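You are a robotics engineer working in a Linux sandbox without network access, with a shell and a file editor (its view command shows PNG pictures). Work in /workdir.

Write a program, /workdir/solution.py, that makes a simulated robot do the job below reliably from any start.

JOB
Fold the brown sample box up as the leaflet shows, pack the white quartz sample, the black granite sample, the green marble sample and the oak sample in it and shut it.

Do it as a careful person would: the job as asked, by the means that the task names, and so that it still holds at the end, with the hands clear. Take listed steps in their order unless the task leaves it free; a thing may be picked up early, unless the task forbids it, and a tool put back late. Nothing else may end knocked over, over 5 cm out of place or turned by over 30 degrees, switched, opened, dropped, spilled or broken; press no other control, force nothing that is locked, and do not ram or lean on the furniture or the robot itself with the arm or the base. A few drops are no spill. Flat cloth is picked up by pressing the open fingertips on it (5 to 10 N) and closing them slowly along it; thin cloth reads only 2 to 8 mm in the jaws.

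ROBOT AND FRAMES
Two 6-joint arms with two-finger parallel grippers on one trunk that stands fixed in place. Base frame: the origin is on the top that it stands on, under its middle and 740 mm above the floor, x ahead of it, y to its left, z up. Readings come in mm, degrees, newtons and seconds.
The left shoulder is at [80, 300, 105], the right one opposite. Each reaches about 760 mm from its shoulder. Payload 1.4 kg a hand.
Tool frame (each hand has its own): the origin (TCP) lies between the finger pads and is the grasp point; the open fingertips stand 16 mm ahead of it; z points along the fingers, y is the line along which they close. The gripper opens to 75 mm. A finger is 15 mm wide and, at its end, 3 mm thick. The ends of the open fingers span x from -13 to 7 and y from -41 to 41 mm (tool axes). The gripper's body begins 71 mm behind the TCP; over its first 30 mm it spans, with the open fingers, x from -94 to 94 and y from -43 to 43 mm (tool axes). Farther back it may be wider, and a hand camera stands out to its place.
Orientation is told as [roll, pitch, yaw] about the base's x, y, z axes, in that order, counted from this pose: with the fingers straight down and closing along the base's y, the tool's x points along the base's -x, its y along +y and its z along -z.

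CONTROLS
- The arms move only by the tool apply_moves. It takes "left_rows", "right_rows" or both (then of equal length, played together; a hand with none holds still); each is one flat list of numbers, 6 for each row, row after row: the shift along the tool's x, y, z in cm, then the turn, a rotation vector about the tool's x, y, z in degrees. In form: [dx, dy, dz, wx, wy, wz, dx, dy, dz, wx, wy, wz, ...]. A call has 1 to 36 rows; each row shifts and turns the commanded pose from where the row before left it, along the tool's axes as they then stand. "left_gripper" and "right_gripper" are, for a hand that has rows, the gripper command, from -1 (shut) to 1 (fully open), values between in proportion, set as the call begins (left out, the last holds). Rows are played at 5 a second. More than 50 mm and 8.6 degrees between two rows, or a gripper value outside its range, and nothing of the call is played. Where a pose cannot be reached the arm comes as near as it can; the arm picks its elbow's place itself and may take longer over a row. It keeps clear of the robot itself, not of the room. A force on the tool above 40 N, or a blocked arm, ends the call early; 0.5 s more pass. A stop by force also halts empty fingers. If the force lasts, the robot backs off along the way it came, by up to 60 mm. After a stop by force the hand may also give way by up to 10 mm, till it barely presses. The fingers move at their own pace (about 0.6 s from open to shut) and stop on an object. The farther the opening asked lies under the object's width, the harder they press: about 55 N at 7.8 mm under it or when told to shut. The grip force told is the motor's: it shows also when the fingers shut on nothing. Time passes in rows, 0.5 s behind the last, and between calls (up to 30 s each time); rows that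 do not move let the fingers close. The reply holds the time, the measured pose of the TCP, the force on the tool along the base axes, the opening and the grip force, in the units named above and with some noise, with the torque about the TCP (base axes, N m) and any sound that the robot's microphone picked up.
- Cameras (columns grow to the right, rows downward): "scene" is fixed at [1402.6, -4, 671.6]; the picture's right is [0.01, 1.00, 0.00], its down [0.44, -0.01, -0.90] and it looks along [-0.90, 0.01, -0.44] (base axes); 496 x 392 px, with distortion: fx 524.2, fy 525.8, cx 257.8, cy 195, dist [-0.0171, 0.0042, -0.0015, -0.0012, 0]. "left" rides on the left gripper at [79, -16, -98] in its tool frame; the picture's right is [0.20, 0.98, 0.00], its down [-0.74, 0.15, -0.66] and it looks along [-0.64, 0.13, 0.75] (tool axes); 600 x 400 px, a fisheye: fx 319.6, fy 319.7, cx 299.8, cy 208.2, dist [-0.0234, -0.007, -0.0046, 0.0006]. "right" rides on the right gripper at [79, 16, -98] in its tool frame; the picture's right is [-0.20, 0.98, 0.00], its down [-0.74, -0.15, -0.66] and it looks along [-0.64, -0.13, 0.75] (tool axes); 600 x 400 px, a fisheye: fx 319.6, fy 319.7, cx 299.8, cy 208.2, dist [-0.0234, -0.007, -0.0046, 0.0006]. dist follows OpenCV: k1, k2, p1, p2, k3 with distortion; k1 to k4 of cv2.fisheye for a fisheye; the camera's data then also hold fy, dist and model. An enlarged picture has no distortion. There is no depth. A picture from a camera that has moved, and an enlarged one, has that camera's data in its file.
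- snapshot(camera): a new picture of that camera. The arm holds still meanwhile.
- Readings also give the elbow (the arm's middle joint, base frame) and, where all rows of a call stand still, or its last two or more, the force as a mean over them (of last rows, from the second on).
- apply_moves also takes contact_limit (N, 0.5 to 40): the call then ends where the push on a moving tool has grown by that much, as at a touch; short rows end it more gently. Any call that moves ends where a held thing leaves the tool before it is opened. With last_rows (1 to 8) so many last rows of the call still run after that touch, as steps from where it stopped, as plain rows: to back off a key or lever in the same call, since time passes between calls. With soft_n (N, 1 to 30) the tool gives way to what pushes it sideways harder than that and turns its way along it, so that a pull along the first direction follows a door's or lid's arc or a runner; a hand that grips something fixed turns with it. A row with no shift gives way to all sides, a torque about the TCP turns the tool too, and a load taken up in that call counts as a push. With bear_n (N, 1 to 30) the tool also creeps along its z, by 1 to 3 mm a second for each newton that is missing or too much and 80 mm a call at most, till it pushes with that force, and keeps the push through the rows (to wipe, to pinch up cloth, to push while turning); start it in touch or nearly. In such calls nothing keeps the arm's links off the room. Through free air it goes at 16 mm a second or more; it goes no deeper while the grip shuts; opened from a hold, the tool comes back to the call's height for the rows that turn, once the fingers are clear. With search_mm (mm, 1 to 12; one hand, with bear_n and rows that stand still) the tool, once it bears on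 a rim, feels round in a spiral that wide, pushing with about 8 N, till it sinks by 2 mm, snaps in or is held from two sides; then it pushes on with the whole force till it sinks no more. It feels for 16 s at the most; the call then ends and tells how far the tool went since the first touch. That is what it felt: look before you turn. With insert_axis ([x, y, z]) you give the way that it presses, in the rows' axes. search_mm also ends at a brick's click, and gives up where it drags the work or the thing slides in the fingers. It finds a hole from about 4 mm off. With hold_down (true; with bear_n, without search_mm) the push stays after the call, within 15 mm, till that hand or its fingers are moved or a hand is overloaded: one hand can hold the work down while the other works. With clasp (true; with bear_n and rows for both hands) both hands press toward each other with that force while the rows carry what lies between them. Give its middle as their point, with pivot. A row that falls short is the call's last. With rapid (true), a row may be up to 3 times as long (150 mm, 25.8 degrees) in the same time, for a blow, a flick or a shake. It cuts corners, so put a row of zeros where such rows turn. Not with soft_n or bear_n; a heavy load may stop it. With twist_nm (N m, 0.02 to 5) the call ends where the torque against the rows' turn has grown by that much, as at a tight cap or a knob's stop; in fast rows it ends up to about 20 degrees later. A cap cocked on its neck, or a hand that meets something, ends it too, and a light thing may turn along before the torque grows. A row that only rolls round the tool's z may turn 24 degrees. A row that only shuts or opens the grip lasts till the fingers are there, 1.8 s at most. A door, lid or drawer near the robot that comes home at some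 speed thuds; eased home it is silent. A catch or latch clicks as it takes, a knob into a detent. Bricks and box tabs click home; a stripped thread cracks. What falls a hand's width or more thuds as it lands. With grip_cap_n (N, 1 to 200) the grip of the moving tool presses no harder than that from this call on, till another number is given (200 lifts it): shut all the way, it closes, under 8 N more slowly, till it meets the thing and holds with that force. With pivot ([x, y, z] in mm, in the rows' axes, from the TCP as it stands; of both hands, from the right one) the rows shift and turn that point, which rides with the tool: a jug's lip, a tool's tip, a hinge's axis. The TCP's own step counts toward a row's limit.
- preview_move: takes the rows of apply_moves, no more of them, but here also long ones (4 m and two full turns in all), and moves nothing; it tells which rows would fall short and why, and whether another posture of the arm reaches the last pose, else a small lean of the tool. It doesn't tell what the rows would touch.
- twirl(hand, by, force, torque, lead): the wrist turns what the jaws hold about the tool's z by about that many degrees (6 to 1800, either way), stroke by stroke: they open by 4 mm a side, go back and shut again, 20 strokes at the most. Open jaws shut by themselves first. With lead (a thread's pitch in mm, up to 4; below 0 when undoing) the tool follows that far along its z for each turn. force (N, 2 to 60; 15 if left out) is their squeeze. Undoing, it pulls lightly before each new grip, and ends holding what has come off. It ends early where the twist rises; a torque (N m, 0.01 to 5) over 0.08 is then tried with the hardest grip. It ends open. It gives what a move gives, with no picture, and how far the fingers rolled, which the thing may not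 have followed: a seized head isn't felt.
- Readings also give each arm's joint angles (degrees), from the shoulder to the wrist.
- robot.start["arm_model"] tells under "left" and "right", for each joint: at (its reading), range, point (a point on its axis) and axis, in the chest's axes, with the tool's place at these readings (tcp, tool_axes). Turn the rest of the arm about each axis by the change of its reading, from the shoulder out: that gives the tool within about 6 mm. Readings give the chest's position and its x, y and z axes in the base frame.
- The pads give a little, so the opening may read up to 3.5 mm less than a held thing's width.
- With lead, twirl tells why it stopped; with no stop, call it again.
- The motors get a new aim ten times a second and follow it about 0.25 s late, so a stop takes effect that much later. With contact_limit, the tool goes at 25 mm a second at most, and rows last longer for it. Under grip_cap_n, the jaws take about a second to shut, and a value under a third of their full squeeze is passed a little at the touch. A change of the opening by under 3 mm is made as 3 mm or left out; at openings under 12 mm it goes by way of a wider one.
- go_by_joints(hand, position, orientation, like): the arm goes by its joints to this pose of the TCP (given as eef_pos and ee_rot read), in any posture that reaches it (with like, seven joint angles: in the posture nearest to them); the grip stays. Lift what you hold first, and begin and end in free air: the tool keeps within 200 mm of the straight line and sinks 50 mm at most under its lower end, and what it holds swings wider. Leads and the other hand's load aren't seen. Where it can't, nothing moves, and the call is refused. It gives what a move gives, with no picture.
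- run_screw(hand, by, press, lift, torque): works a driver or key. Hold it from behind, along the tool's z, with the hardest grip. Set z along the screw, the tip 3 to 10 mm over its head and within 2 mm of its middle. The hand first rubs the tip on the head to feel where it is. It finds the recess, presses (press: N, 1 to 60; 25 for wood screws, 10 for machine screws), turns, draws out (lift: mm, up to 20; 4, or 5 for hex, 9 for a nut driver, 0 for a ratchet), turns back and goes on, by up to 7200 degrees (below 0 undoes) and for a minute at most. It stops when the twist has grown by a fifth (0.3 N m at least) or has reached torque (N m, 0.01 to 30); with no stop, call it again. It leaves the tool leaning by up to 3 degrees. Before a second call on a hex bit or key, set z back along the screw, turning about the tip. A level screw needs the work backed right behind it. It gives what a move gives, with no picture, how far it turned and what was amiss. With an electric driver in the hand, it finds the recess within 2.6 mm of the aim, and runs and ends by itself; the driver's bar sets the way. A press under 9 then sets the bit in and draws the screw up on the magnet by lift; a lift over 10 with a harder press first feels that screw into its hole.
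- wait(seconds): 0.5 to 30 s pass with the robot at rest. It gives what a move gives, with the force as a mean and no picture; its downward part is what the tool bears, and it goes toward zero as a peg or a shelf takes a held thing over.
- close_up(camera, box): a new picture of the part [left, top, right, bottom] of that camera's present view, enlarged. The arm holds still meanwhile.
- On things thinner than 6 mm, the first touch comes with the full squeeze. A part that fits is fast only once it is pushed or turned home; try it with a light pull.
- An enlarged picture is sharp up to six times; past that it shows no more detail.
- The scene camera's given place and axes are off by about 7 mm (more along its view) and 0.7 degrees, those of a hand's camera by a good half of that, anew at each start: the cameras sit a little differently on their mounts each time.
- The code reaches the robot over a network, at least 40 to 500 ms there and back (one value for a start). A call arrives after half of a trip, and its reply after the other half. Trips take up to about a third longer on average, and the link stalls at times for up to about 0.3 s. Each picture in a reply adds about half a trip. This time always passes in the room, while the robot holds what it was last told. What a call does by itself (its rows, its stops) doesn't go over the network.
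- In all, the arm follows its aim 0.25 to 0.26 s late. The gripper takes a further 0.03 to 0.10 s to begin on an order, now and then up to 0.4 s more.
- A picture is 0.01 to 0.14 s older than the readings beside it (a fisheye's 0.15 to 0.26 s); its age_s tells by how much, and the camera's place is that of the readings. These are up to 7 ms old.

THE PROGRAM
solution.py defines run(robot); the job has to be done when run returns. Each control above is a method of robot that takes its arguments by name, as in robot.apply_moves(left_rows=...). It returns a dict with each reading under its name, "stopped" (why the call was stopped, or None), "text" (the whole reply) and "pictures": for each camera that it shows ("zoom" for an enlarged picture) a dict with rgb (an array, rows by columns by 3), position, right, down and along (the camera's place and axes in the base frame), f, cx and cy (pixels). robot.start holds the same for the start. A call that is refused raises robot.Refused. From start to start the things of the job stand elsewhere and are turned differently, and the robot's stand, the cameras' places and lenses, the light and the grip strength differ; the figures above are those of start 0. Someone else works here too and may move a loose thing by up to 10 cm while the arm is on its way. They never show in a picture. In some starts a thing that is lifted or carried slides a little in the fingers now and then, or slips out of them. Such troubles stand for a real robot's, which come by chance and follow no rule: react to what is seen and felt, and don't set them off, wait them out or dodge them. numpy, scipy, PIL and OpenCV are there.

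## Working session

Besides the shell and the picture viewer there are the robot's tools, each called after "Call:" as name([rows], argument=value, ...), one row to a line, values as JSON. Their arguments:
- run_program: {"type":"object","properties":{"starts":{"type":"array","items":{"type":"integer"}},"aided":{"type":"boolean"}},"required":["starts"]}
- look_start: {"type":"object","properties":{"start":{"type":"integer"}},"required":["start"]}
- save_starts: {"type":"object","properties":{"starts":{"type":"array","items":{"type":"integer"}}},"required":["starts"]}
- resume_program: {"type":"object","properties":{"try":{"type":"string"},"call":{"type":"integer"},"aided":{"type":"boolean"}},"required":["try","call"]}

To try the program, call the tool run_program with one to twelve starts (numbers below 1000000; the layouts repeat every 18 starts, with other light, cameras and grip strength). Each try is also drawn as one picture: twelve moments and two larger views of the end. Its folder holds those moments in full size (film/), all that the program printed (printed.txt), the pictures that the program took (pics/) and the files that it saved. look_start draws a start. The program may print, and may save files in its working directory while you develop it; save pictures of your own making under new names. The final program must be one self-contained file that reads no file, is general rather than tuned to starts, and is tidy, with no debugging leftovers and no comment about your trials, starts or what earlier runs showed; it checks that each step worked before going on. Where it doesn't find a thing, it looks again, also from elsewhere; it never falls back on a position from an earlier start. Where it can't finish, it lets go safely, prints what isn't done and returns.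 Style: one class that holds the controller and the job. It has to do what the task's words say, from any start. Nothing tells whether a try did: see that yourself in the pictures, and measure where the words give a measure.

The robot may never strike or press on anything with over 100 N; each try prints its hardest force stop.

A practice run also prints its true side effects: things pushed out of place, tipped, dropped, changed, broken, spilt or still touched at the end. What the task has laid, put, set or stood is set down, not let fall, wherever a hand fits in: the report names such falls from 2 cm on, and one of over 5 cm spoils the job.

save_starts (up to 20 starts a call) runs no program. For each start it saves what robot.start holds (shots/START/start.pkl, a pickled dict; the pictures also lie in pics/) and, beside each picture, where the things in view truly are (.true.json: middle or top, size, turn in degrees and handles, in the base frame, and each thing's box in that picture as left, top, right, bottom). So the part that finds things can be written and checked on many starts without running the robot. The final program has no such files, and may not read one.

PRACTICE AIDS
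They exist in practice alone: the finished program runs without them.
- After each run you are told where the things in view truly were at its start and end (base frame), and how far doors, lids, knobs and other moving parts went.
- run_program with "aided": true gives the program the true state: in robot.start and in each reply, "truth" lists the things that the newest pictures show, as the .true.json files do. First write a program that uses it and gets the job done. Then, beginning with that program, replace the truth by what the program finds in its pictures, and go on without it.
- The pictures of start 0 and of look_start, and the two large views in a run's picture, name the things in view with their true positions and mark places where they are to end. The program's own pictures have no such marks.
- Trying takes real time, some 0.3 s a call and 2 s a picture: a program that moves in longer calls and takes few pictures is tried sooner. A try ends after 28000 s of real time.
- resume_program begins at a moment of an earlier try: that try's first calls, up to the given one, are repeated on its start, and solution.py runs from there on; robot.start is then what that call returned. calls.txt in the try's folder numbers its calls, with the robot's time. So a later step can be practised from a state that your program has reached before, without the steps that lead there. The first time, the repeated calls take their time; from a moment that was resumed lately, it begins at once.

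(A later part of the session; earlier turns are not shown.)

```bash
cd /workdir; wc -l src/*; cat src/g_fold.py
```

```text
   210 src/a_geometry.py
   290 src/b_box.py
   190 src/c_pictures.py
   113 src/d_motion.py
   334 src/e_see.py
   230 src/f_plan.py
   317 src/g_fold.py
   224 src/h_job.py
  1908 total

    # -------------------------------------------------------------------------------- working on the box

    def work(self, *aims, mm=30., still=0):
        """Takes the working hand through aims in the box's frame, while the other one holds the box."""
        if self.rehearsal is not None:
            self.rehearsal += aims
            return
        ways = {self.worker: [self.in_room(aim._replace(tip=aim.tip + self.level * UP)) for aim in aims]}
        if self.holding:
            ways[OTHER[self.worker]] = [bearing(self.holding, aim.push) for aim in ways[self.worker]]
        self.move(ways, mm, still)

    def pause(self, seconds):
        if self.rehearsal is None:
            self.call('wait', seconds=seconds)

    def height_reached(self):
        return 0. if self.rehearsal is not None else self.pose(self.worker)[0][2] - self.level

    def land(self, aim):
        """Sets the working hand down on the table. Its heights then count from where it has felt the table."""
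        self.work(raised(aim, 20), raised(aim, 8), raised(aim, 2), raised(aim, -5))
        self.level = self.height_reached()

    def has_sample(self):
        return abs(self.jaws(self.worker) - SAMPLE) < 5

    def hold_lid(self, angle, force):
        if self.rehearsal is None:
            aim = self.in_room(behind_lid(0, 90, angle, push=-force * UP))
            self.holding = aim._replace(axes=self.holding.axes)

    # -------------------------------------------------------------------------------- the manoeuvres
    # They are written in the box's frame. A style is one way to hold the hand for them.

    def riding(self, aim, goal):
        """The aims of a hand that rides along with the box to a goal."""
        way = self.place + shift_to(goal, self.place) * np.linspace(0, 1, 11)[:, None]
        aims = self.in_box(carried(aim, *frame_of(way)))._replace(jaws=np.full(len(way), aim.jaws))
        return [picked(aims, index) for index in range(len(way))]

    def arrive(self, goal, doubts):
        if self.rehearsal is None:
            self.place = np.array(goal)
            self.doubt(PLACE, doubts)

    def drag(self, goal, y, heading, side):
        """Slides the flat blank with the fingertips pressed on it. They slip a little, so they go farther than it is to."""
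        touch, shift = Aim(np.array([0, y, CARD]), tool(heading, 20, heading + side)), (goal - self.place) * [1, 1, 0] @ frame_of(self.place)[0]
        way = shift / (length(shift) + .1)
        end = touch._replace(tip=touch.tip + 1.1 * shift + 6 * way)
        self.work(raised(touch, 75))
        self.work(raised(touch, 20), raised(touch, 6), touch, touch._replace(push=-9 * UP))
        self.work(touch._replace(push=3.5 * way - 9 * UP), end._replace(push=3.5 * way - 9 * UP), mm=8, still=1)
        self.work(end._replace(push=-6 * UP), end, raised(end, 10), raised(end, 75))
        self.arrive(goal, 2 * [5 + length(shift) / 8] + [3])

    def carry(self, goal, wall, way, lean):
        """Slides the box over the table by one of its walls."""
        opened, aims = on_wall(wall, way, lean, 32), self.riding(on_wall(wall, way, lean), goal)
        self.work(raised(opened, 50))
        self.work(opened, mm=15)
        self.work(aims[0], still=3)
        self.work(*aims[1:], mm=15)
        opened = self.riding(opened, goal)[-1]
        self.work(opened, still=2)
        self.work(raised(opened, 50))
        self.arrive(goal, (6, 6, 3))

    def fold_side(self, sign, flip):
        """Bends a side up by a pad's friction on its edge till a fingertip gets under it, then far beyond square."""
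        at = across(sign * HALF * EX, sign * EX, flip)
        if self.angles[f'{NAME[sign]} side'] < 40:
            self.work(at(WALL + 7, 65, 40, 4.5))
            self.land(at(WALL + 7, 0, 40, 4.5))
            self.work(at(WALL + 7, 0, 40, 4.5, (0, -3)), at(WALL - 2, 0, 40, 4.5, (-7, -4)), at(WALL - 4, 0, 40, 4.5, (-15, -6)))
            for angle, lift in ((17, 4.4), (30, 5.3)):
                self.work(swept(at, WALL - 4, angle, 4.5 - angle / 3, 15, lift), mm=4)
            self.work(at(WALL - 4, 13, 40, 0, (-3, 0)), at(WALL + 7, 13, 40, 4.5), at(WALL + 7, -3, 40, 10), mm=7)
            self.work(at(WALL + 7, 0, 40, 10, (0, -2)), at(WALL - 2, 0, 40, 10, (-6, -2)))
            self.work(at(WALL - 4, 0, 40, 10, (-11, -2)))
            for angle, force in ((25, 11), (45, 8), (60, 5)):
                self.work(swept(at, WALL - 4, angle, 10 - angle / 6, force, 5.3), mm=4)
        else:
            self.work(at(45, 80, 16))
            self.work(at(45, 30, 16))
        self.work(at(13, 37, 16, 0, (-5, 0)), at(-10, 36, 16, 4, (-4, -1)), at(-29, 30, 16, 8, (-4.5, -2)), mm=6)
        self.pause(8)
        self.work(at(-26, 40, 16, 8), at(20, 60, 16, 4), at(30, 80, 16))

    def nudge_side(self, sign, flip):
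        at = across(sign * HALF * EX, sign * EX, flip)
        self.work(at(35, 80, 0))
        self.work(at(35, 36, 0), at(6, 36, 0), at(6, 36, 0, 0, (-1, 0)), at(30, 45, 0), at(30, 80, 0), mm=10)

    def fold_ear(self, sign, end):
        """Sweeps an ear round with one finger, pinches it toward its side wall, and sets that wall upright again.
        The finger leans so as to push low down: a push on the ear's top would tip the wall in and jam the ear."""
        crease, out, on = np.array([sign * HALF, end * EAR_CREASE, 0.]), sign * EX, end * EY

        def at(x, y, high=30., jaws=46., lean=0., push=ZERO):
            return by_finger(crease + out * x + on * (y + 6) + high * UP, tool(90 * end, lean, 90 - 90 * sign), jaws, sign * end, push)

        def round_at(angle):
            (c, s), inward, upward = cos_sin(angle), np.clip(angle / 45 - 1, 0, 1), np.clip(angle / 90 - .5, 0, 1)
            return at(7 + 5 * inward - (46 - 6 * inward) * s, (45 - 9 * inward) * c + 1.5, 20 + 10 * upward, 46, 18 - 18 * upward,
                      -1.5 * (out * c + on * s) * np.clip(angle / 30, 0, 1))

        first = min(self.angles[f'{NAME[sign]} {END[end]} ear'] - 32, 40)
        self.work(raised(round_at(first), 58))
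        self.work(*map(round_at, np.linspace(first, 135, 12)), mm=9)
        self.work(at(-22, -38, jaws=24), mm=10, still=2)
        self.work(at(-5, -40, jaws=8)._replace(jaws=5 if end > 0 else 12), mm=10, still=5)
        self.work(at(-26, -25), at(-26, -25, 62), at(-24, -48, 62), at(-24, -48, 36), at(-44, -48, 36), at(-44, -48, 80), mm=12)

    def crease_top(self, flip):
        """Bends the inner wall up by its edge and back over the front wall, which creases the wall's top."""
        at, edge = across(-HALF * EY, -EY, flip), -HALF - FRONT_END
        self.work(at(edge + 7, 65, 40, 4.5))
        self.land(at(edge + 7, 0, 40, 4.5))
        self.work(at(edge + 7, 0, 40, 4.5, (0, -3)), at(edge - 2, 0, 40, 4.5, (-7, -4)), at(edge - 3, 0, 40, 4.5, (-11, -5)))
        for far, high, lean, push in ((95, 14, 2, (-10, 0)), (87, 33, 0, (-7, 0)), (72, 49, 0, (-6.5, -1.5)), (55, 52, -3, (-6, -2.5))):
            self.work(at(far, high, 40, lean, push), mm=4)
        for bend, push in ((95, (-4.5, -3)), (110, (-3.5, -3.5)), (125, (-2.5, -4))):
            self.work(at(*on_strip(12, bend, 35), 8, 0, push), mm=6)
        self.pause(6)
        self.work(at(45, 62, 8), at(85, 70, 8), at(90, 90, 8), mm=12)

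    def raise_front(self, flip):
        """Takes the front wall up by the inner wall, which stands on it."""
        at = across(-HALF * EY, -EY, flip)
        first, bend = self.angles['front wall'], self.angles['wall top'] + self.angles['inner wall']

        def held(wall, strip, jaws=0., force=0.):
            (c, s), (far, high) = cos_sin(wall), 26 * np.array(cos_sin(strip))
            return at(WALL * c + far, WALL * s + high + CARD / 2, jaws, 0, (-force * s, force * c), 0)

        self.work(raised(held(first, first + bend, 44), 50))
        self.work(held(first, first + bend, 44), mm=15)
        self.work(held(first, 90), still=3)
        for angle in np.linspace(first, 90, 7)[1:]:
            self.work(held(angle, 90, 0, 4), mm=8)
        self.pause(5)
        self.work(held(70, 90, 0, 2), held(45, 90), mm=10)
        self.work(held(45, 95, 44), still=2)
        self.work(raised(held(45, 95, 44), 45))

    def lock_front(self, flip):
        """Rolls the inner wall over the ears with one finger, pinches it to the front wall and draws its tabs home."""
        at = across(-HALF * EY + 12 * tool(90 * flip - 90)[:, 0], -EY, flip)
        first, bend = self.angles['front wall'], self.angles['wall top'] + self.angles['inner wall']

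        def inner(far, high, jaws=52, push=(0, 0)):
            return at(far, high, jaws, 0, push, -1)

        def astride(high, jaws, down=0):
            return at(-3.3 - max(jaws - 12, 0) / 2, high, jaws, 0, (0, -down), 0)

        if first < 80 or bend < 150:
            far, high = on_strip(first, bend, 33)
            self.work(inner(far + 25, 110))
            self.work(inner(far + 25, high), mm=15)
            self.work(inner(far, high), mm=8)
            for wall, more, push in ((38, 58, (-1, 0)), (55, 62, (-1, 0)), (70, 66, (-1, -.5)), (85, 72, (-1, -1.5)),
                                     (88, 88, (0, -4)), (88, 104, (0, -5)), (88, 118, (.5, -5))):
                if wall > min(first + 5, 86):
                    self.work(inner(*on_strip(wall, max(more, bend + 5), 37), push=push), mm=6)
            self.work(inner(-36, 30, 46, (0, -7)), mm=5)
            self.work(inner(-30, 26, 38, (0, -7)), mm=5)
        else:
            self.work(astride(85, 38))
        for _ in range(4):
            self.work(astride(22, 24, 4), mm=15, still=1)
            self.work(astride(22, 12, 4), still=2)
            self.work(astride(10, 24, 2), still=2)
            if self.height_reached() < 18:
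                break
        else:
            raise RuntimeError('the inner wall does not come down')
        self.work(astride(8, 18), still=2)
        self.work(astride(8, 12), still=2)
        self.heard = ''
        for self.squeeze in (16, 8, 12, 8, 12):
            self.work(astride(20, 16), still=1)
            self.work(astride(20, 0), still=6)
            self.work(astride(10, 0, 14), mm=4)
            self.work(astride(6, 16), still=2)
            if 'click' in self.heard:
                break
        self.squeeze, top = FULL_GRIP, Aim(np.array([0, 5.5 - HALF, WALL + 2]), tool(90 * flip - 90))
        self.work(astride(8, 26), still=1)
        self.work(astride(80, 26), mm=15)
        self.work(raised(top, 30), still=2)
        self.work(raised(top, 8), top, top._replace(push=-17 * UP), mm=8)
        self.work(raised(top, 5), raised(top, 45))
        if self.rehearsal is None:
            if 'click' not in self.heard:
                raise RuntimeError('the tabs have not clicked home')
            self.locked = True

    def raise_back(self, way, lean):
        """Tips the box back by its front wall. That creases the back wall, which then holds the lid up."""
        grip = partial(on_wall, FRONT, way, lean)
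        self.work(raised(grip(36), 50))
        self.work(grip(36), mm=15)
        self.work(grip(), still=3)
        self.work(*[raised(grip(tilt=tilt), -3) for tilt in range(10, 91, 10)], mm=12)
        self.pause(8)
        self.work(*[raised(grip(tilt=tilt), -1) for tilt in range(75, -1, -15)], mm=15)
        self.work(grip(36), still=2)
        self.work(raised(grip(36), 50))

    def roll_wing(self, sign, slant):
        """Takes a wing of the raised lid between the fingers and rolls it up."""
        back, lid = self.angles['back wall'], self.angles['lid']
        high, (c_slant, s_slant) = max(back, 44 - lid), cos_sin(slant)

        def at(back, angle, jaws=0., twist=0.):
            (origin, along, inward), (c, s) = on_lid(back, lid), cos_sin(angle)
            out = sign * EX * c + inward * s
            return Aim(origin + along * (226 - LID_CREASE) + sign * WING_CREASE * EX + 23 * out,
                       fingers(-along * c_slant - out * s_slant, -out), jaws, ZERO, -sign * twist * along)

        first = np.clip(self.angles[f'{NAME[sign]} lid wing'], 0, 60)
        self.work(drawn_back(at(back, first, 40), 55))
        self.work(at(back, first, 40), mm=15)
        self.work(at(back, first), still=3)
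        self.work(at(high, first), *[at(high, angle, twist=.15) for angle in np.linspace(first, 130, 7)[1:]])
        self.pause(3)
        self.work(at(high, 110), at(high, 90), at(back, 76))
        self.work(at(back, 76, 24), still=2)
        self.work(drawn_back(at(back, 76, 24), 55))

    def roll_flap(self, way, slant):
        """Rolls the lid's flap up. It is left short of square: its spring is what keeps the lid shut."""
        back, lid, (c_slant, s_slant) = self.angles['back wall'], self.angles['lid'], cos_sin(slant)

        def at(back, angle, jaws=0., twist=0.):
            (origin, along, inward), (c, s) = on_lid(back, lid), cos_sin(angle)
            out = along * c + inward * s
            return Aim(origin + along * (FLAP_CREASE - LID_CREASE) + 14 * out - 5 * way * EX,
                       fingers(-out * c_slant - way * EX * s_slant, -way * EX), jaws, ZERO, twist * EX)

        first = np.clip(self.angles['lid flap'], 0, 45)
        self.work(drawn_back(at(back, first, 40), 55))
        self.work(at(back, first, 40), mm=15)
        self.work(at(back, first), still=3)
        self.work(*[at(back + t * (4 - lid - back), first + t * (112 - first), twist=.15) for t in np.linspace(0, 1, 9)[1:]], mm=15)
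        self.pause(8)
        self.work(at(9 - lid, 85), at(20 - lid, 65))
        self.work(at(20 - lid, 60, 44), still=2)
        self.work(drawn_back(at(24 - lid, 58, 44), 55))

    def press_wing(self, sign, heading, lean):
        """Presses a wing flat onto the lid, so that it springs back to a little more than square."""
        axes = tool(heading, lean, 90 - 90 * sign)

        def at(far, high, inward=0., down=0.):
            return Aim(np.array([sign * (WING_CREASE + far), 205, high]), axes, 0., np.array([-sign * inward, 0, -down]))

        self.work(at(40, 75))
        self.work(at(40, 22))
        self.work(at(10, 25, 1), at(-5, 27, 4), at(-20, 23, 4, 1), mm=7, still=2)
        self.work(at(-26, 15, 3, 3), at(-27, 7, 1, 6), mm=5)
        self.pause(2)
        self.work(at(-15, 30), at(10, 75), mm=12)

    def set_down(self, held):
        """Sets the sample down, and lets go of it once it has felt that the sample stands."""
        held = held._replace(jaws=0.)
        self.work(raised(held, 62))
        self.work(raised(held, 22), raised(held, 8), raised(held, 3), raised(held, -1.5), mm=15)
        if self.rehearsal is None:
            if not self.has_sample() or self.height_reached() > held.tip[2] + 16:
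                raise RuntimeError('the sample does not stand in its place')
            self.carrying = None
        self.work(held._replace(jaws=54), still=2)
        self.work(raised(held, 70)._replace(jaws=54))

    def put_in(self, slot, heading, lean):
        self.set_down(Aim(np.array([*slot, CARD + GRIP_HEIGHT]), tool(heading, lean, heading + 180)))

    def fold_lid(self, heading):
        """Creases the lid. That takes a push which would slide the box, unless the other hand holds it."""
        way = lid_way(heading, self.angles, 48)
        self.work(way[0])
        self.work(*way[1:8], mm=20)
        self.work(*way[8:], mm=12)
        self.pause(2)
        self.work(behind_lid(heading, 90, 20), behind_lid(heading, 65, 20, 118), behind_lid(heading, 45, 15, 130, 25),
                  behind_lid(heading, 45, 15, 170, 45), mm=20)

    def shut_lid(self, heading, toward_front, x):
        """Bends the flap in while the other hand, which holds the lid ajar, lowers it."""
        axes = tool(heading, 50, toward_front)

        def at(lid, angle, far, force=0., off=0.):
            (origin, along, inward), (c, s) = on_lid(90, lid), cos_sin(angle)
            out, into = along * c + inward * s, inward * c - along * s
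            return Aim(origin + along * (FLAP_CREASE - LID_CREASE) + far * out - (4 + off) * into + x * EX, axes, 0., force * into)

        self.work(at(70, 60, 28, off=25))
        self.work(at(70, 60, 28), at(70, 80, 28, 2), at(70, 106, 28, 3.5), mm=8)
        self.hold_lid(78, 2)
        self.work(at(78, 104, 22, 4), mm=6)
        self.hold_lid(80, 2)
        self.work(at(78, 104, 16, off=30), mm=10)
        self.hold_lid(86, 3)
        self.work(raised(drawn_back(at(78, 104, 16, off=30), 30), 20))

    def press_lid(self, flip):
        """Presses with one finger on the lid and one on the front wall, which leaves the lid flush."""
        at = across(-HALF * EY, -EY, flip)
        self.work(at(-2, 100, 24))
        self.work(at(-2, 62, 24), at(-2, WALL + 3, 24), at(-2, WALL + 1, 24, 0, (0, -5)), mm=8)
        self.work(at(-2, 60, 24), at(-2, 100, 24))
```

```bash
cd /workdir; cat src/a_geometry.py src/b_box.py
```

```text
"""Folds a flat mailer box as its leaflet shows, packs four samples in it and shuts it.

Lengths are in mm, angles in degrees, forces in N. Points are in the base frame unless they are said
to be in the box's frame: origin in the middle of its floor, X to its right, Y toward its lid.
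"""
import re
from collections import Counter, namedtuple
from contextlib import suppress
from functools import partial, reduce
from itertools import product

import cv2
import numpy as np
from scipy import ndimage, optimize
from scipy.spatial.transform import Rotation

# ------------------------------------------------------------------------------------ geometry

EX, EY, UP = np.eye(3)
ZERO = np.zeros(3)
DOWN = np.diag([-1., 1., -1.])


def cos_sin(degrees):
    return np.cos(np.radians(degrees)), np.sin(np.radians(degrees))


def wrap(degrees):
    return (degrees + 180) % 360 - 180


def length(vectors):
    return np.sqrt(dot(vectors, vectors))


def dot(a, b):
    return np.einsum('...i,...i', a, b)


def toward(azimuth):
    c, s = cos_sin(azimuth)
    return np.stack([c, s, 0 * c], -1)


def azimuth_of(vector):
    return np.degrees(np.arctan2(vector[..., 1], vector[..., 0]))


def turn_by(vectors):
    if np.ndim(vectors) == 1:
        return cv2.Rodrigues(np.radians(vectors))[0]
    return Rotation.from_rotvec(np.radians(vectors).reshape(-1, 3)).as_matrix().reshape(*vectors.shape, 3)


def turn_of(axes):
    return np.degrees(Rotation.from_matrix(axes).as_rotvec())


def tool(heading, lean=0., lean_to=0.):
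    """Axes of a hand that points down, its camera behind `heading`, its wrist leant toward `lean_to`."""
    return turn_by(lean * toward(lean_to + 90)) @ turn_by(heading * UP) @ DOWN


def fingers(along, edge):
    """Axes of a hand whose fingers point `along`, with their straight edge toward `edge`."""
    x = edge - along * (edge @ along)
    x = x / length(x)
    return np.stack([x, np.cross(along, x), along], 1)


# ------------------------------------------------------------------------------------ the arms

HANDS = ('left', 'right')
OTHER = {'left': 'right', 'right': 'left'}
SIDE = {'left': 1, 'right': -1}
FOOT = {hand: np.array([60., 300. * SIDE[hand], 105.]) for hand in HANDS}
LOW = np.array([-148., -88., 2., -88., -88., -118.])
HIGH = np.array([148., 118., 175., 88., 88., 118.])
STIFFNESS = np.array([80., 80., 80., 10., 10., 10.])          # N m / rad
MOST_TRAIL = np.array([9., 9., 9., 13.5, 13.5, 13.5])         # joints that trail their command by more count as blocked
UPPER_ARM, FOREARM, FOREARM_BEND, WRIST_LINK = 264., 252.24, 13.76, 74.
FULL_GRIP = 200.
TIP = np.array([-3., 0., 16.])                                # the fingertips' middle, from the TCP
WRIST_TO_TIP = np.array([44., 0., 166.3]) + TIP


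def links(hand, joints):
    """Origins [..., 5, 3] and axes [..., 5, 3, 3] of foot, upper arm, forearm, wrist and fingertips."""
    swing, q2, q3, q4, q5, q6 = np.moveaxis(joints, -1, 0)
    out, side = toward(swing), toward(swing + 90)

    def pitched(angle):
        c, s = cos_sin(angle[..., None])
        return np.stack([c * out - s * UP, side, s * out + c * UP], -1)

    foot, upper, fore, wrist = map(pitched, (0 * q2, q2, q2 + q3 - FOREARM_BEND, q2 + q3 + q4))
    (c5, s5), (c6, s6) = cos_sin(q5[..., None]), cos_sin(q6[..., None])
    across = c5 * side - s5 * wrist[..., 2]
    tip = np.stack([c6 * wrist[..., 0] + s6 * across, c6 * across - s6 * wrist[..., 0],
                    c5 * wrist[..., 2] + s5 * side], -1)
    steps = [FOOT[hand] + 0 * out, 20 * out, UPPER_ARM * upper[..., 2],
             FOREARM * fore[..., 2] + WRIST_LINK * wrist[..., 2], tip @ WRIST_TO_TIP]
    return np.cumsum(np.stack(steps, -2), -2), np.stack([foot, upper, fore, wrist, tip], -3)


def forward(hand, joints):
    origins, axes = links(hand, joints)
    return origins[..., 4, :], axes[..., 4, :, :]


def inverse(hand, tip, axes):
    """Joint angles for a pose of the fingertips; not a number where it lies beyond the arm's length."""
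    wrist = tip - axes @ WRIST_TO_TIP - FOOT[hand]
    swing = azimuth_of(wrist)
    out, side, x, z = toward(swing), toward(swing + 90), axes[..., 0], axes[..., 2]
    pitch = np.degrees(np.arctan2(dot(z, out), z[..., 2]))
    pitch = (pitch + 45) % 360 - 45
    c, s = cos_sin(pitch)
    far, high = dot(wrist, out) - WRIST_LINK * s - 20, wrist[..., 2] - WRIST_LINK * c
    cosine = (far ** 2 + high ** 2 - UPPER_ARM ** 2 - FOREARM ** 2) / (2 * UPPER_ARM * FOREARM)
    bend = np.arccos(np.where(abs(cosine) <= 1, cosine, np.nan))
    q2 = np.degrees(np.arctan2(far, high) - np.arctan2(FOREARM * np.sin(bend), UPPER_ARM + FOREARM * np.cos(bend)))
    q3 = np.degrees(bend) + FOREARM_BEND
    level = c[..., None] * out - s[..., None] * UP
    q5 = np.degrees(np.arcsin(np.clip(dot(z, side), -1, 1)))
    q6 = np.degrees(np.arctan2(dot(np.cross(level, x), z), dot(level, x)))
    return np.stack([swing, q2, q3, pitch - q2 - q3, q5, q6], -1)


def joints_for(hand, aim):
    """Joint angles for aims. Where its wrist would bend too far, a hand leans toward its foot: more so high up."""
    joints = inverse(hand, aim.tip, aim.axes)
    lean = np.clip(1.3 * np.nan_to_num(joints[..., 3] - 82), 0, np.interp(aim.tip[..., 2], [45, 75], [2, 15]))
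    return inverse(hand, aim.tip, turn_by(lean[..., None] * toward(joints[..., 0] - 90)) @ aim.axes)


def spare(joints):
    """How far the joints are from their limits."""
    return np.nan_to_num(np.minimum(joints - LOW, HIGH - joints), nan=-99.).min(-1)


def levers(hand, joints):
    """Joint torques (N m) for each newton of push at the fingertips, and for each N m of twist."""
    origins, axes = links(hand, joints)
    points = origins[..., [0, 1, 2, 3, 3, 3], :]
    points[..., 3, :] -= WRIST_LINK * axes[..., 3, :, 2]
    side = axes[..., 0, :, 1]
    about = np.stack([axes[..., 0, :, 2], side, side, side, -axes[..., 3, :, 0], axes[..., 4, :, 2]], -2)
    return np.cross(about, origins[..., 4:, :] - points) / 1000, about


def bent(hand, joints, push, twist):
    """The joint angles to ask for, so that the soft arm stands at `joints` while it pushes and twists."""
    per_push, per_twist = levers(hand, joints)
    return joints + np.degrees((dot(per_push, push[..., None, :]) + dot(per_twist, twist[..., None, :])) / STIFFNESS)


# An arm's bulk as balls: link, middle in that link's axes, radius. The fingers' balls come last.
BULK = np.array(
    [(0, 0, 0, z, 56) for z in (-65, 0)]
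    + [(1, 0, 0, z, 42) for z in (60, 115, 170, 220, 264)]
    + [(2, -55 + 55 * t, 0, 25 + 227 * t, 37) for t in np.linspace(0, .85, 6)]
    + [(3, 0, 0, -74, 48)] + [(3, x, 0, 0, 42) for x in (-65, -25, 15)]
    + [(4, -41, 0, -145, 33)] + [(4, x, y, -102, 24) for x in (-72, -41, -10) for y in (-22, 22)]
    + [(4, 40, -8, -110, 17), (4, 82, -16, -116, 19)]
    + [(4, x, y * (r - 5), z, r) for x, z, r in ((0, -6, 6), (0, -28, 9), (0, -56, 12), (-25, -30, 9), (-52, -58, 12))
       for y in (-1, 1)], float)
RADII = BULK[:, 4]
FIRST_FOREARM, FIRST_WRIST, FIRST_HAND, FIRST_FINGER = 7, 13, 17, len(BULK) - 10
TABLE_WEIGHT = np.where(np.arange(len(BULK)) < FIRST_FINGER, 1, 3)      # fingers have to come close to the table
TABLE_GRACE = np.where(BULK[:, 3] == -6, 99, 0)
POLE_RADIUS, POLE_FOOT_RADIUS, POLE_FOOT_HEIGHT = 28., 50., 95.
KEEP_OFF = np.array([(0, 0, 35, 65)] + [(x, side * y, z, radius) for side in (1, -1)
                                        for x, y, z, radius in ((60, 300, 90, 78), (72, 220, 40, 40), (72, 380, 40, 40))], float)


def hand_balls(hand, tip, axes, jaws):
    """Middles [..., ball, 3] of the balls that make up a hand."""
    local = BULK[FIRST_HAND:, 1:4] * [1, SIDE[hand], 1]
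    apart = np.sign(local * EY) * (np.arange(FIRST_HAND, len(BULK)) >= FIRST_FINGER)[:, None] / 2
    return tip[..., None, :] + (local + apart * np.asarray(jaws)[..., None, None]) @ np.swapaxes(axes, -1, -2)


def balls(hand, joints, jaws):
    """Middles [..., ball, 3] of the balls that make up an arm."""
    origins, axes = links(hand, np.nan_to_num(joints))
    parts = [origins[..., link, None, :] + BULK[BULK[:, 0] == link, 1:4] @ np.swapaxes(axes[..., link, :, :], -1, -2)
             for link in range(4)]
    return np.concatenate(parts + [hand_balls(hand, origins[..., 4, :], axes[..., 4, :, :], jaws)], -2)


def gap_between(a, radii_a, b, radii_b):
    """The least gap between two sets of balls."""
    square = dot(a, a)[..., :, None] + dot(b, b)[..., None, :] - 2 * a @ np.swapaxes(b, -1, -2)
    return (np.sqrt(np.maximum(square, 0)) - radii_a[:, None] - radii_b).min((-1, -2))


def gap_between_arms(a, b):
    return gap_between(a[..., 2:, :], RADII[2:], b[..., 2:, :], RADII[2:])


def gap_to_robot(middles, pole=POLE_RADIUS):
    """An arm's least gap to the camera pole, to the zones that the robot keeps its hands out of, and to its own upper arm."""
    return np.min([(length(middles[..., 2:, :2]) - pole - RADII[2:]).min(-1),
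                   gap_between(middles[..., FIRST_WRIST:, :], RADII[FIRST_WRIST:], KEEP_OFF[:, :3], KEEP_OFF[:, 3]),
                   gap_between(middles[..., FIRST_HAND:, :], RADII[FIRST_HAND:] + 4, middles[..., 2:FIRST_FOREARM, :], RADII[2:FIRST_FOREARM])], 0)


def gap_to_table(middles):
    return ((middles[..., 2] - RADII) * TABLE_WEIGHT + TABLE_GRACE)[..., 2:].min(-1)


# ------------------------------------------------------------------------------------ the box

CARD = 3.
HALF, WALL = 76.5, 48.                  # the floor's half width between creases; the walls' height
EAR_CREASE, TOP_CREASE, INNER_CREASE = 73.2, -124.5, -131.2
LID_CREASE, FLAP_CREASE, WING_CREASE = 124.5, 267.7, 71.8
FRONT_END, TAB_END, FLAP_END = -175.5, -178.7, 307.
NAME, END = {-1: 'left', 1: 'right'}, {-1: 'front', 1: 'back'}
FRONT = -90
Panel = namedtuple('Panel', 'parent crease outward outline')


def mirrored(half):
    return half + [(-x, y) for x, y in reversed(half)]


def flat_panels():
    """Each panel of the flat blank: what it hangs on, a point of that crease, its way outward, its outline."""
    panels = {
        'floor': Panel(None, None, None, mirrored([(HALF, -HALF), (HALF, HALF)])),
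        'front wall': Panel('floor', (0, -HALF), -EY, mirrored([(75.5, TOP_CREASE), (75.5, -HALF)])),
        'wall top': Panel('front wall', (0, TOP_CREASE), -EY, mirrored([(72.5, INNER_CREASE), (72.5, TOP_CREASE)])),
        'inner wall': Panel('wall top', (0, INNER_CREASE), -EY, mirrored([
            (26, FRONT_END), (26, TAB_END), (58, TAB_END), (58, FRONT_END), (71.7, FRONT_END), (71.7, INNER_CREASE)])),
        'back wall': Panel('floor', (0, HALF), EY, mirrored([(75.5, HALF), (75.5, LID_CREASE)])),
        'lid': Panel('back wall', (0, LID_CREASE), EY, mirrored([(WING_CREASE, LID_CREASE), (WING_CREASE, FLAP_CREASE)])),
        'lid flap': Panel('lid', (0, FLAP_CREASE), EY, mirrored([(66, FLAP_CREASE), (55, FLAP_END)]))}
    for sign, name in NAME.items():
        def outline(*points):
            return [(sign * x, y) for x, y in points[::sign]]

        side = f'{name} side'
        panels[side] = Panel('floor', (sign * HALF, 0), sign * EX, outline(
            (HALF, -EAR_CREASE), (124.3, -EAR_CREASE), (124.3, EAR_CREASE), (HALF, EAR_CREASE)))
        panels[f'{name} front ear'] = Panel(side, (0, -EAR_CREASE), -EY, outline(
            (78.5, -131.7), (111, -131.7), (122.4, -113), (122.4, -EAR_CREASE), (78.5, -EAR_CREASE)))
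        panels[f'{name} back ear'] = Panel(side, (0, EAR_CREASE), EY, outline(
            (78.5, EAR_CREASE), (122.4, EAR_CREASE), (122.4, 110), (113, 129.3), (78.5, 129.3)))
        panels[f'{name} lid wing'] = Panel('lid', (sign * WING_CREASE, 0), sign * EX, outline(
            (WING_CREASE, 131.5), (84, 134), (101, 152), (111, 176), (111, 245), (WING_CREASE, 259)))
    return panels


PANELS = flat_panels()
CREASES = [name for name in PANELS if name != 'floor']
POINT_OWNERS = [name for name, panel in PANELS.items() for _ in range(2 * len(panel.outline) + 1)]
LOCKED = {'front wall': 90, 'wall top': 85, 'inner wall': 95,
          **{f'{name} {part}': 89 for name in NAME.values() for part in ('side', 'front ear')}}


def hangs_on(name, creases):
    return name in creases or name != 'floor' and hangs_on(PANELS[name].parent, creases)


def folded(angles):
    """For each panel the turn and the shift that take it from the flat blank to its place in the box's frame."""
    places = {'floor': (np.eye(3), ZERO)}
    for name in CREASES:
        panel = PANELS[name]
        point = np.array([*panel.crease, CARD / 2])
        turn = turn_by(angles[name] * np.array([panel.outward[1], -panel.outward[0], 0]))
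        axes, shift = places[panel.parent]
        places[name] = axes @ turn, axes @ (point - turn @ point) + shift
    return places


def card_points(angles):
    """Points spread over the card: where they lie on the flat blank, and where they are in the box's frame."""
    flat, places = [], folded(angles)
    for name, panel in PANELS.items():
        corners = np.array([(x, y, CARD / 2) for x, y in panel.outline])
        flat.append(np.vstack([corners, (corners + np.roll(corners, 1, 0)) / 2, corners.mean(0)]))
    return np.vstack(flat), np.vstack([points @ places[name][0].T + places[name][1] for name, points in zip(PANELS, flat)])


def on_strip(wall, bend, along):
    """How far out and how high a point on the outside of the inner wall is, from the front wall's crease."""
    parts = np.array([(WALL, wall), (TOP_CREASE - INNER_CREASE, wall + min(bend, 90)), (along, wall + bend), (CARD / 2, wall + bend - 90)])
    c, s = cos_sin(parts[:, 1])
    return parts[:, 0] @ c, parts[:, 0] @ s + CARD / 2


def on_lid(back, lid):
    """For these angles of the back wall and the lid: the middle of the lid's crease, and the ways along and into it."""
    c, s = cos_sin(back)
    origin = np.array([0, HALF + WALL * c, CARD / 2 + WALL * s])
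    c, s = cos_sin(back + lid)
    return origin, np.array([0, c, s]), np.array([0, -s, c])


def gap_to_box(middles, radii, angles, names=PANELS):
    """The least gap between balls, given in the box's frame, and these panels."""
    places, gaps = folded(angles), []
    for name in names:
        axes, shift = places[name]
        outline = np.array(PANELS[name].outline)
        flat = (middles - shift) @ axes
        beyond = flat - np.clip(flat, [*outline.min(0), 0], [*outline.max(0), CARD])
        gaps.append((length(beyond) - radii).min(-1))
    return np.min(gaps, 0)


# A pose of the fingertips, with the force and the torque (N m) that they exert and the opening of the jaws.
Aim = namedtuple('Aim', 'tip axes jaws push twist', defaults=[0., ZERO, ZERO])


def raised(aim, by):
    return Aim(aim.tip + by * UP, aim.axes, aim.jaws)


def drawn_back(aim, by):
    return Aim(aim.tip - by * aim.axes[:, 2], aim.axes, aim.jaws)


def by_finger(point, axes, jaws, finger, push=ZERO):
    """The aim that puts the pad of one finger (1 or -1 along the tool's y) on a point."""
    lever = axes[:, 1] * finger * jaws / 2
    return Aim(point - lever, axes, jaws, push, np.cross(lever, push) / 1000)


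def across(point, outward, flip):
    """Makes aims for jaws that close across a crease, by the place of one finger's pad (1: the outer finger)."""
    azimuth = azimuth_of(outward)

    def aim(far, high, jaws, lean=0., push=(0, 0), finger=1):
        return by_finger(point + far * outward + high * UP, tool(azimuth + 90 * flip, lean, azimuth), jaws,
                         -flip * finger, push[0] * outward + push[1] * UP)
    return aim


def swept(at, radius, angle, lean, along, lift):
    """The aim of a pad on the edge of a strip at this angle, that pushes along the strip and lifts it."""
    c, s = cos_sin(angle)
    return at(radius * c + 1.5 * s, (radius + 2) * s * (1 - .1 * s ** 2), 40, lean, (-along * c - lift * s, lift * c - along * s))


def on_wall(wall, way, lean, jaws=0., tilt=0.):
    """The grip on the wall that lies toward the azimuth `wall`, with the box tipped back by `tilt`."""
    turn, hinge, along = turn_by(-tilt * EX), HALF * EY, wall + 90 * way
    tip = toward(wall) * (HALF + jaws / 4 if wall != FRONT else HALF - CARD) + 15 * toward(along) + 22 * UP
    return Aim(hinge + turn @ (tip - hinge), turn @ tool(along + 180, lean, along), jaws)


def behind_lid(heading, back, lid, far=105., off=2., push=ZERO):
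    """The aim of a finger on the lid's outside."""
    origin, along, inward = on_lid(back, lid)
    return Aim(origin + far * along - off * inward, tool(heading, np.interp(back + lid, [100, 160], [36, 25]), 90), 0., push)


def stacked(aims):
    return Aim(*(np.array(field, float) for field in zip(*aims)))


def picked(aims, index):
    return Aim(*(field[index] for field in aims))


def carried(aim, axes, origin):
    """Aims that are given in a frame, told in the frame outside."""
    def turned(vectors):
        return dot(axes, vectors[..., None, :])

    return Aim(turned(aim.tip) + origin, axes @ aim.axes, aim.jaws, turned(aim.push), turned(aim.twist))


def frame_of(place):
    """Axes and origin of a thing that stands at (x, y, yaw), or of a stack of them."""
    place = np.asarray(place, float)
    x = toward(place[..., 2])
    return np.stack([x, toward(place[..., 2] + 90), UP + 0 * x], -1), place * [1, 1, 0]


def shift_to(place, start):
    shift = np.asarray(place) - start
    shift[..., 2] = wrap(shift[..., 2])
    return shift


def apart(places, place):
    """How far the box's walls have to go between places."""
    return length(shift_to(places, place) * [1, 1, 2.])


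def bulk(hand, aim):
    """How far an aim is from the joints' limits, and the arm's balls, as it stands and as it is asked to."""
    joints = joints_for(hand, aim)
    asked = bent(hand, np.nan_to_num(joints), aim.push, aim.twist)
    strain = 4 * (MOST_TRAIL - abs(np.nan_to_num(asked - joints))).min(-1)
    return np.min([spare(joints), spare(asked), strain], 0), balls(hand, joints, aim.jaws), balls(hand, asked, aim.jaws)


def clear_of_box(aims, angles):
    """The least gap between the box and either hand at these aims, leaving out the very fingertips."""
    kept = BULK[FIRST_HAND:, 3] != -6
    return np.min([gap_to_box(hand_balls(hand, aims.tip, aims.axes, aims.jaws)[..., kept, :], RADII[FIRST_HAND:][kept], angles)
                   for hand in HANDS], 0)


def presses(points, force, angles, high=2.):
    """Ways [way, aim] for a hand to hold the card down at one of these points."""
    aims = [Aim(np.array([*point, high]), tool(heading, lean, to), 0., -force * UP) for point in points
            for heading in range(0, 360, 45) for lean in (12, 26, 38) for to in range(0, 360, 45)]
    ways = stacked([stacked([raised(aim, 92 - high * .9), raised(aim, 8), raised(aim, -2), aim]) for aim in aims])
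    return picked(ways, clear_of_box(ways, angles)[:, -1] > 4)


def lid_way(heading, angles, last):
    """The aims of a finger that gets behind the lid, raises the back wall by it and bends the lid over to this angle."""
    back, lid = angles['back wall'], min(angles['lid'], last - 10)
    approach = ((185, 5), (160, 22), (135, 14)) if back + lid < 40 else ((135, 45), (130, 28), (125, 14))
    return ([behind_lid(heading, back, lid, far, off) for far, off in approach]
            + [behind_lid(heading, back + t * (90 - back), lid, 130 - 12 * t, 10 - 8 * t) for t in np.linspace(.2, 1, 5)]
            + [behind_lid(heading, 90, angle, push=-UP * angle / 70) for angle in np.linspace(lid, last, 7)[1:]])


def lid_lifts(angles):
    """Ways [way, aim] to hold the lid ajar."""
    return stacked([stacked(lid_way(heading, angles, 70)) for heading in (0, 180)])


def bearing(hold, push):
    """A hold that also bears against the other hand's push, as far as its own pressure lets it."""
    return hold._replace(push=hold.push + push * [1, 1, 0] * hold.push[..., 2:] / 25)


def drawn_in(hand, outward):
    """A hand held high and near its foot, swung outward by this angle."""
    azimuth = SIDE[hand] * outward
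    return Aim(FOOT[hand] * [1, 1, 0] + 235 * toward(azimuth) + 235 * UP, tool(azimuth, 24, azimuth + 180), 75.)


REST = {hand: drawn_in(hand, 25) for hand in HANDS}

# ------------------------------------------------------------------------------------ the samples

SAMPLE, SAMPLE_HEIGHT, TRAY_FLOOR, GRIP_HEIGHT = 45., 20., 4., 6.
SLOTS = {'white quartz': (-30, 32), 'black granite': (30, 32), 'green marble': (-30, -26), 'oak': (30, -26)}
PICK_LEANS = (-12, 0, 12, 24)

# ------------------------------------------------------------------------------------ the table

LEAST, FAIR, ENOUGH, AMPLE = 3., 9., 14., 40.                 # room to make do with, to stay for, to plan with, of no more use
CELL = 10.
CELLS = np.stack(np.meshgrid(np.arange(-300, 901, CELL), np.arange(-800, 801, CELL), 0., indexing='ij'), -1)[:, :, 0]
LOW_THINGS, TALL_THINGS = 30., 280.                           # how high they are taken to be
MOUNTS = np.array([(0, 0, POLE_FOOT_RADIUS)] + [(60, side * y, radius) for side in (1, -1) for y, radius in ((225, 45), (300, 56), (375, 45))])
PLACES = np.stack(np.meshgrid(np.arange(140, 501, 20.), np.arange(-300, 301, 20.), np.arange(-180, 180, 10.), indexing='ij'), -1)


def distances_to(cells):
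    """For each cell of the table's map, how far it is from the marked cells; below zero within them."""
    if not cells.any():
        return np.full(cells.shape, 999.)
    return CELL * (ndimage.distance_transform_edt(~cells) - ndimage.distance_transform_edt(cells) + cells - .5)


def largest_patch(cells):
    """The largest group of marked cells, with its gaps and bays filled."""
    labels, patch = ndimage.label(ndimage.binary_closing(cells, np.ones((3, 3)), 2))[0], np.zeros(cells.shape, np.uint8)
    if labels.any():
        corners = np.argwhere(labels.T == 1 + np.bincount(labels.ravel())[1:].argmax())
        cv2.fillConvexPoly(patch, cv2.convexHull(corners.astype(np.int32)), 1)
    return patch > 0


def looked_up(field, points):
    index = ((points[..., :2] - CELLS[0, 0, :2]) / CELL + .5).astype(int)
    return field[index[..., 0].clip(0, field.shape[0] - 1), index[..., 1].clip(0, field.shape[1] - 1)]


# A step of the job: the manoeuvre, its styles for each hand, the ways to hold the box for it (from the box's angles),
# and the angles that it should leave, each with the least that will do, or None where that is not measured.
Step = namedtuple('Step', 'words script styles holds result sample', defaults=[None])
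MOST_TRIES = 5
Plan = namedtuple('Plan', 'step angles aims holds')
Choice = namedtuple('Choice', 'room hand style aims hold')


def is_done(step, angles):
    return all(angles[name] >= least for name, (_, least) in step.result.items() if least is not None)


def either_hand(*choices):
    return dict.fromkeys(HANDS, list(product(*choices)))


def after(angles, step):
    return {**angles, **{name: angle for name, (angle, _) in step.result.items()}}
```

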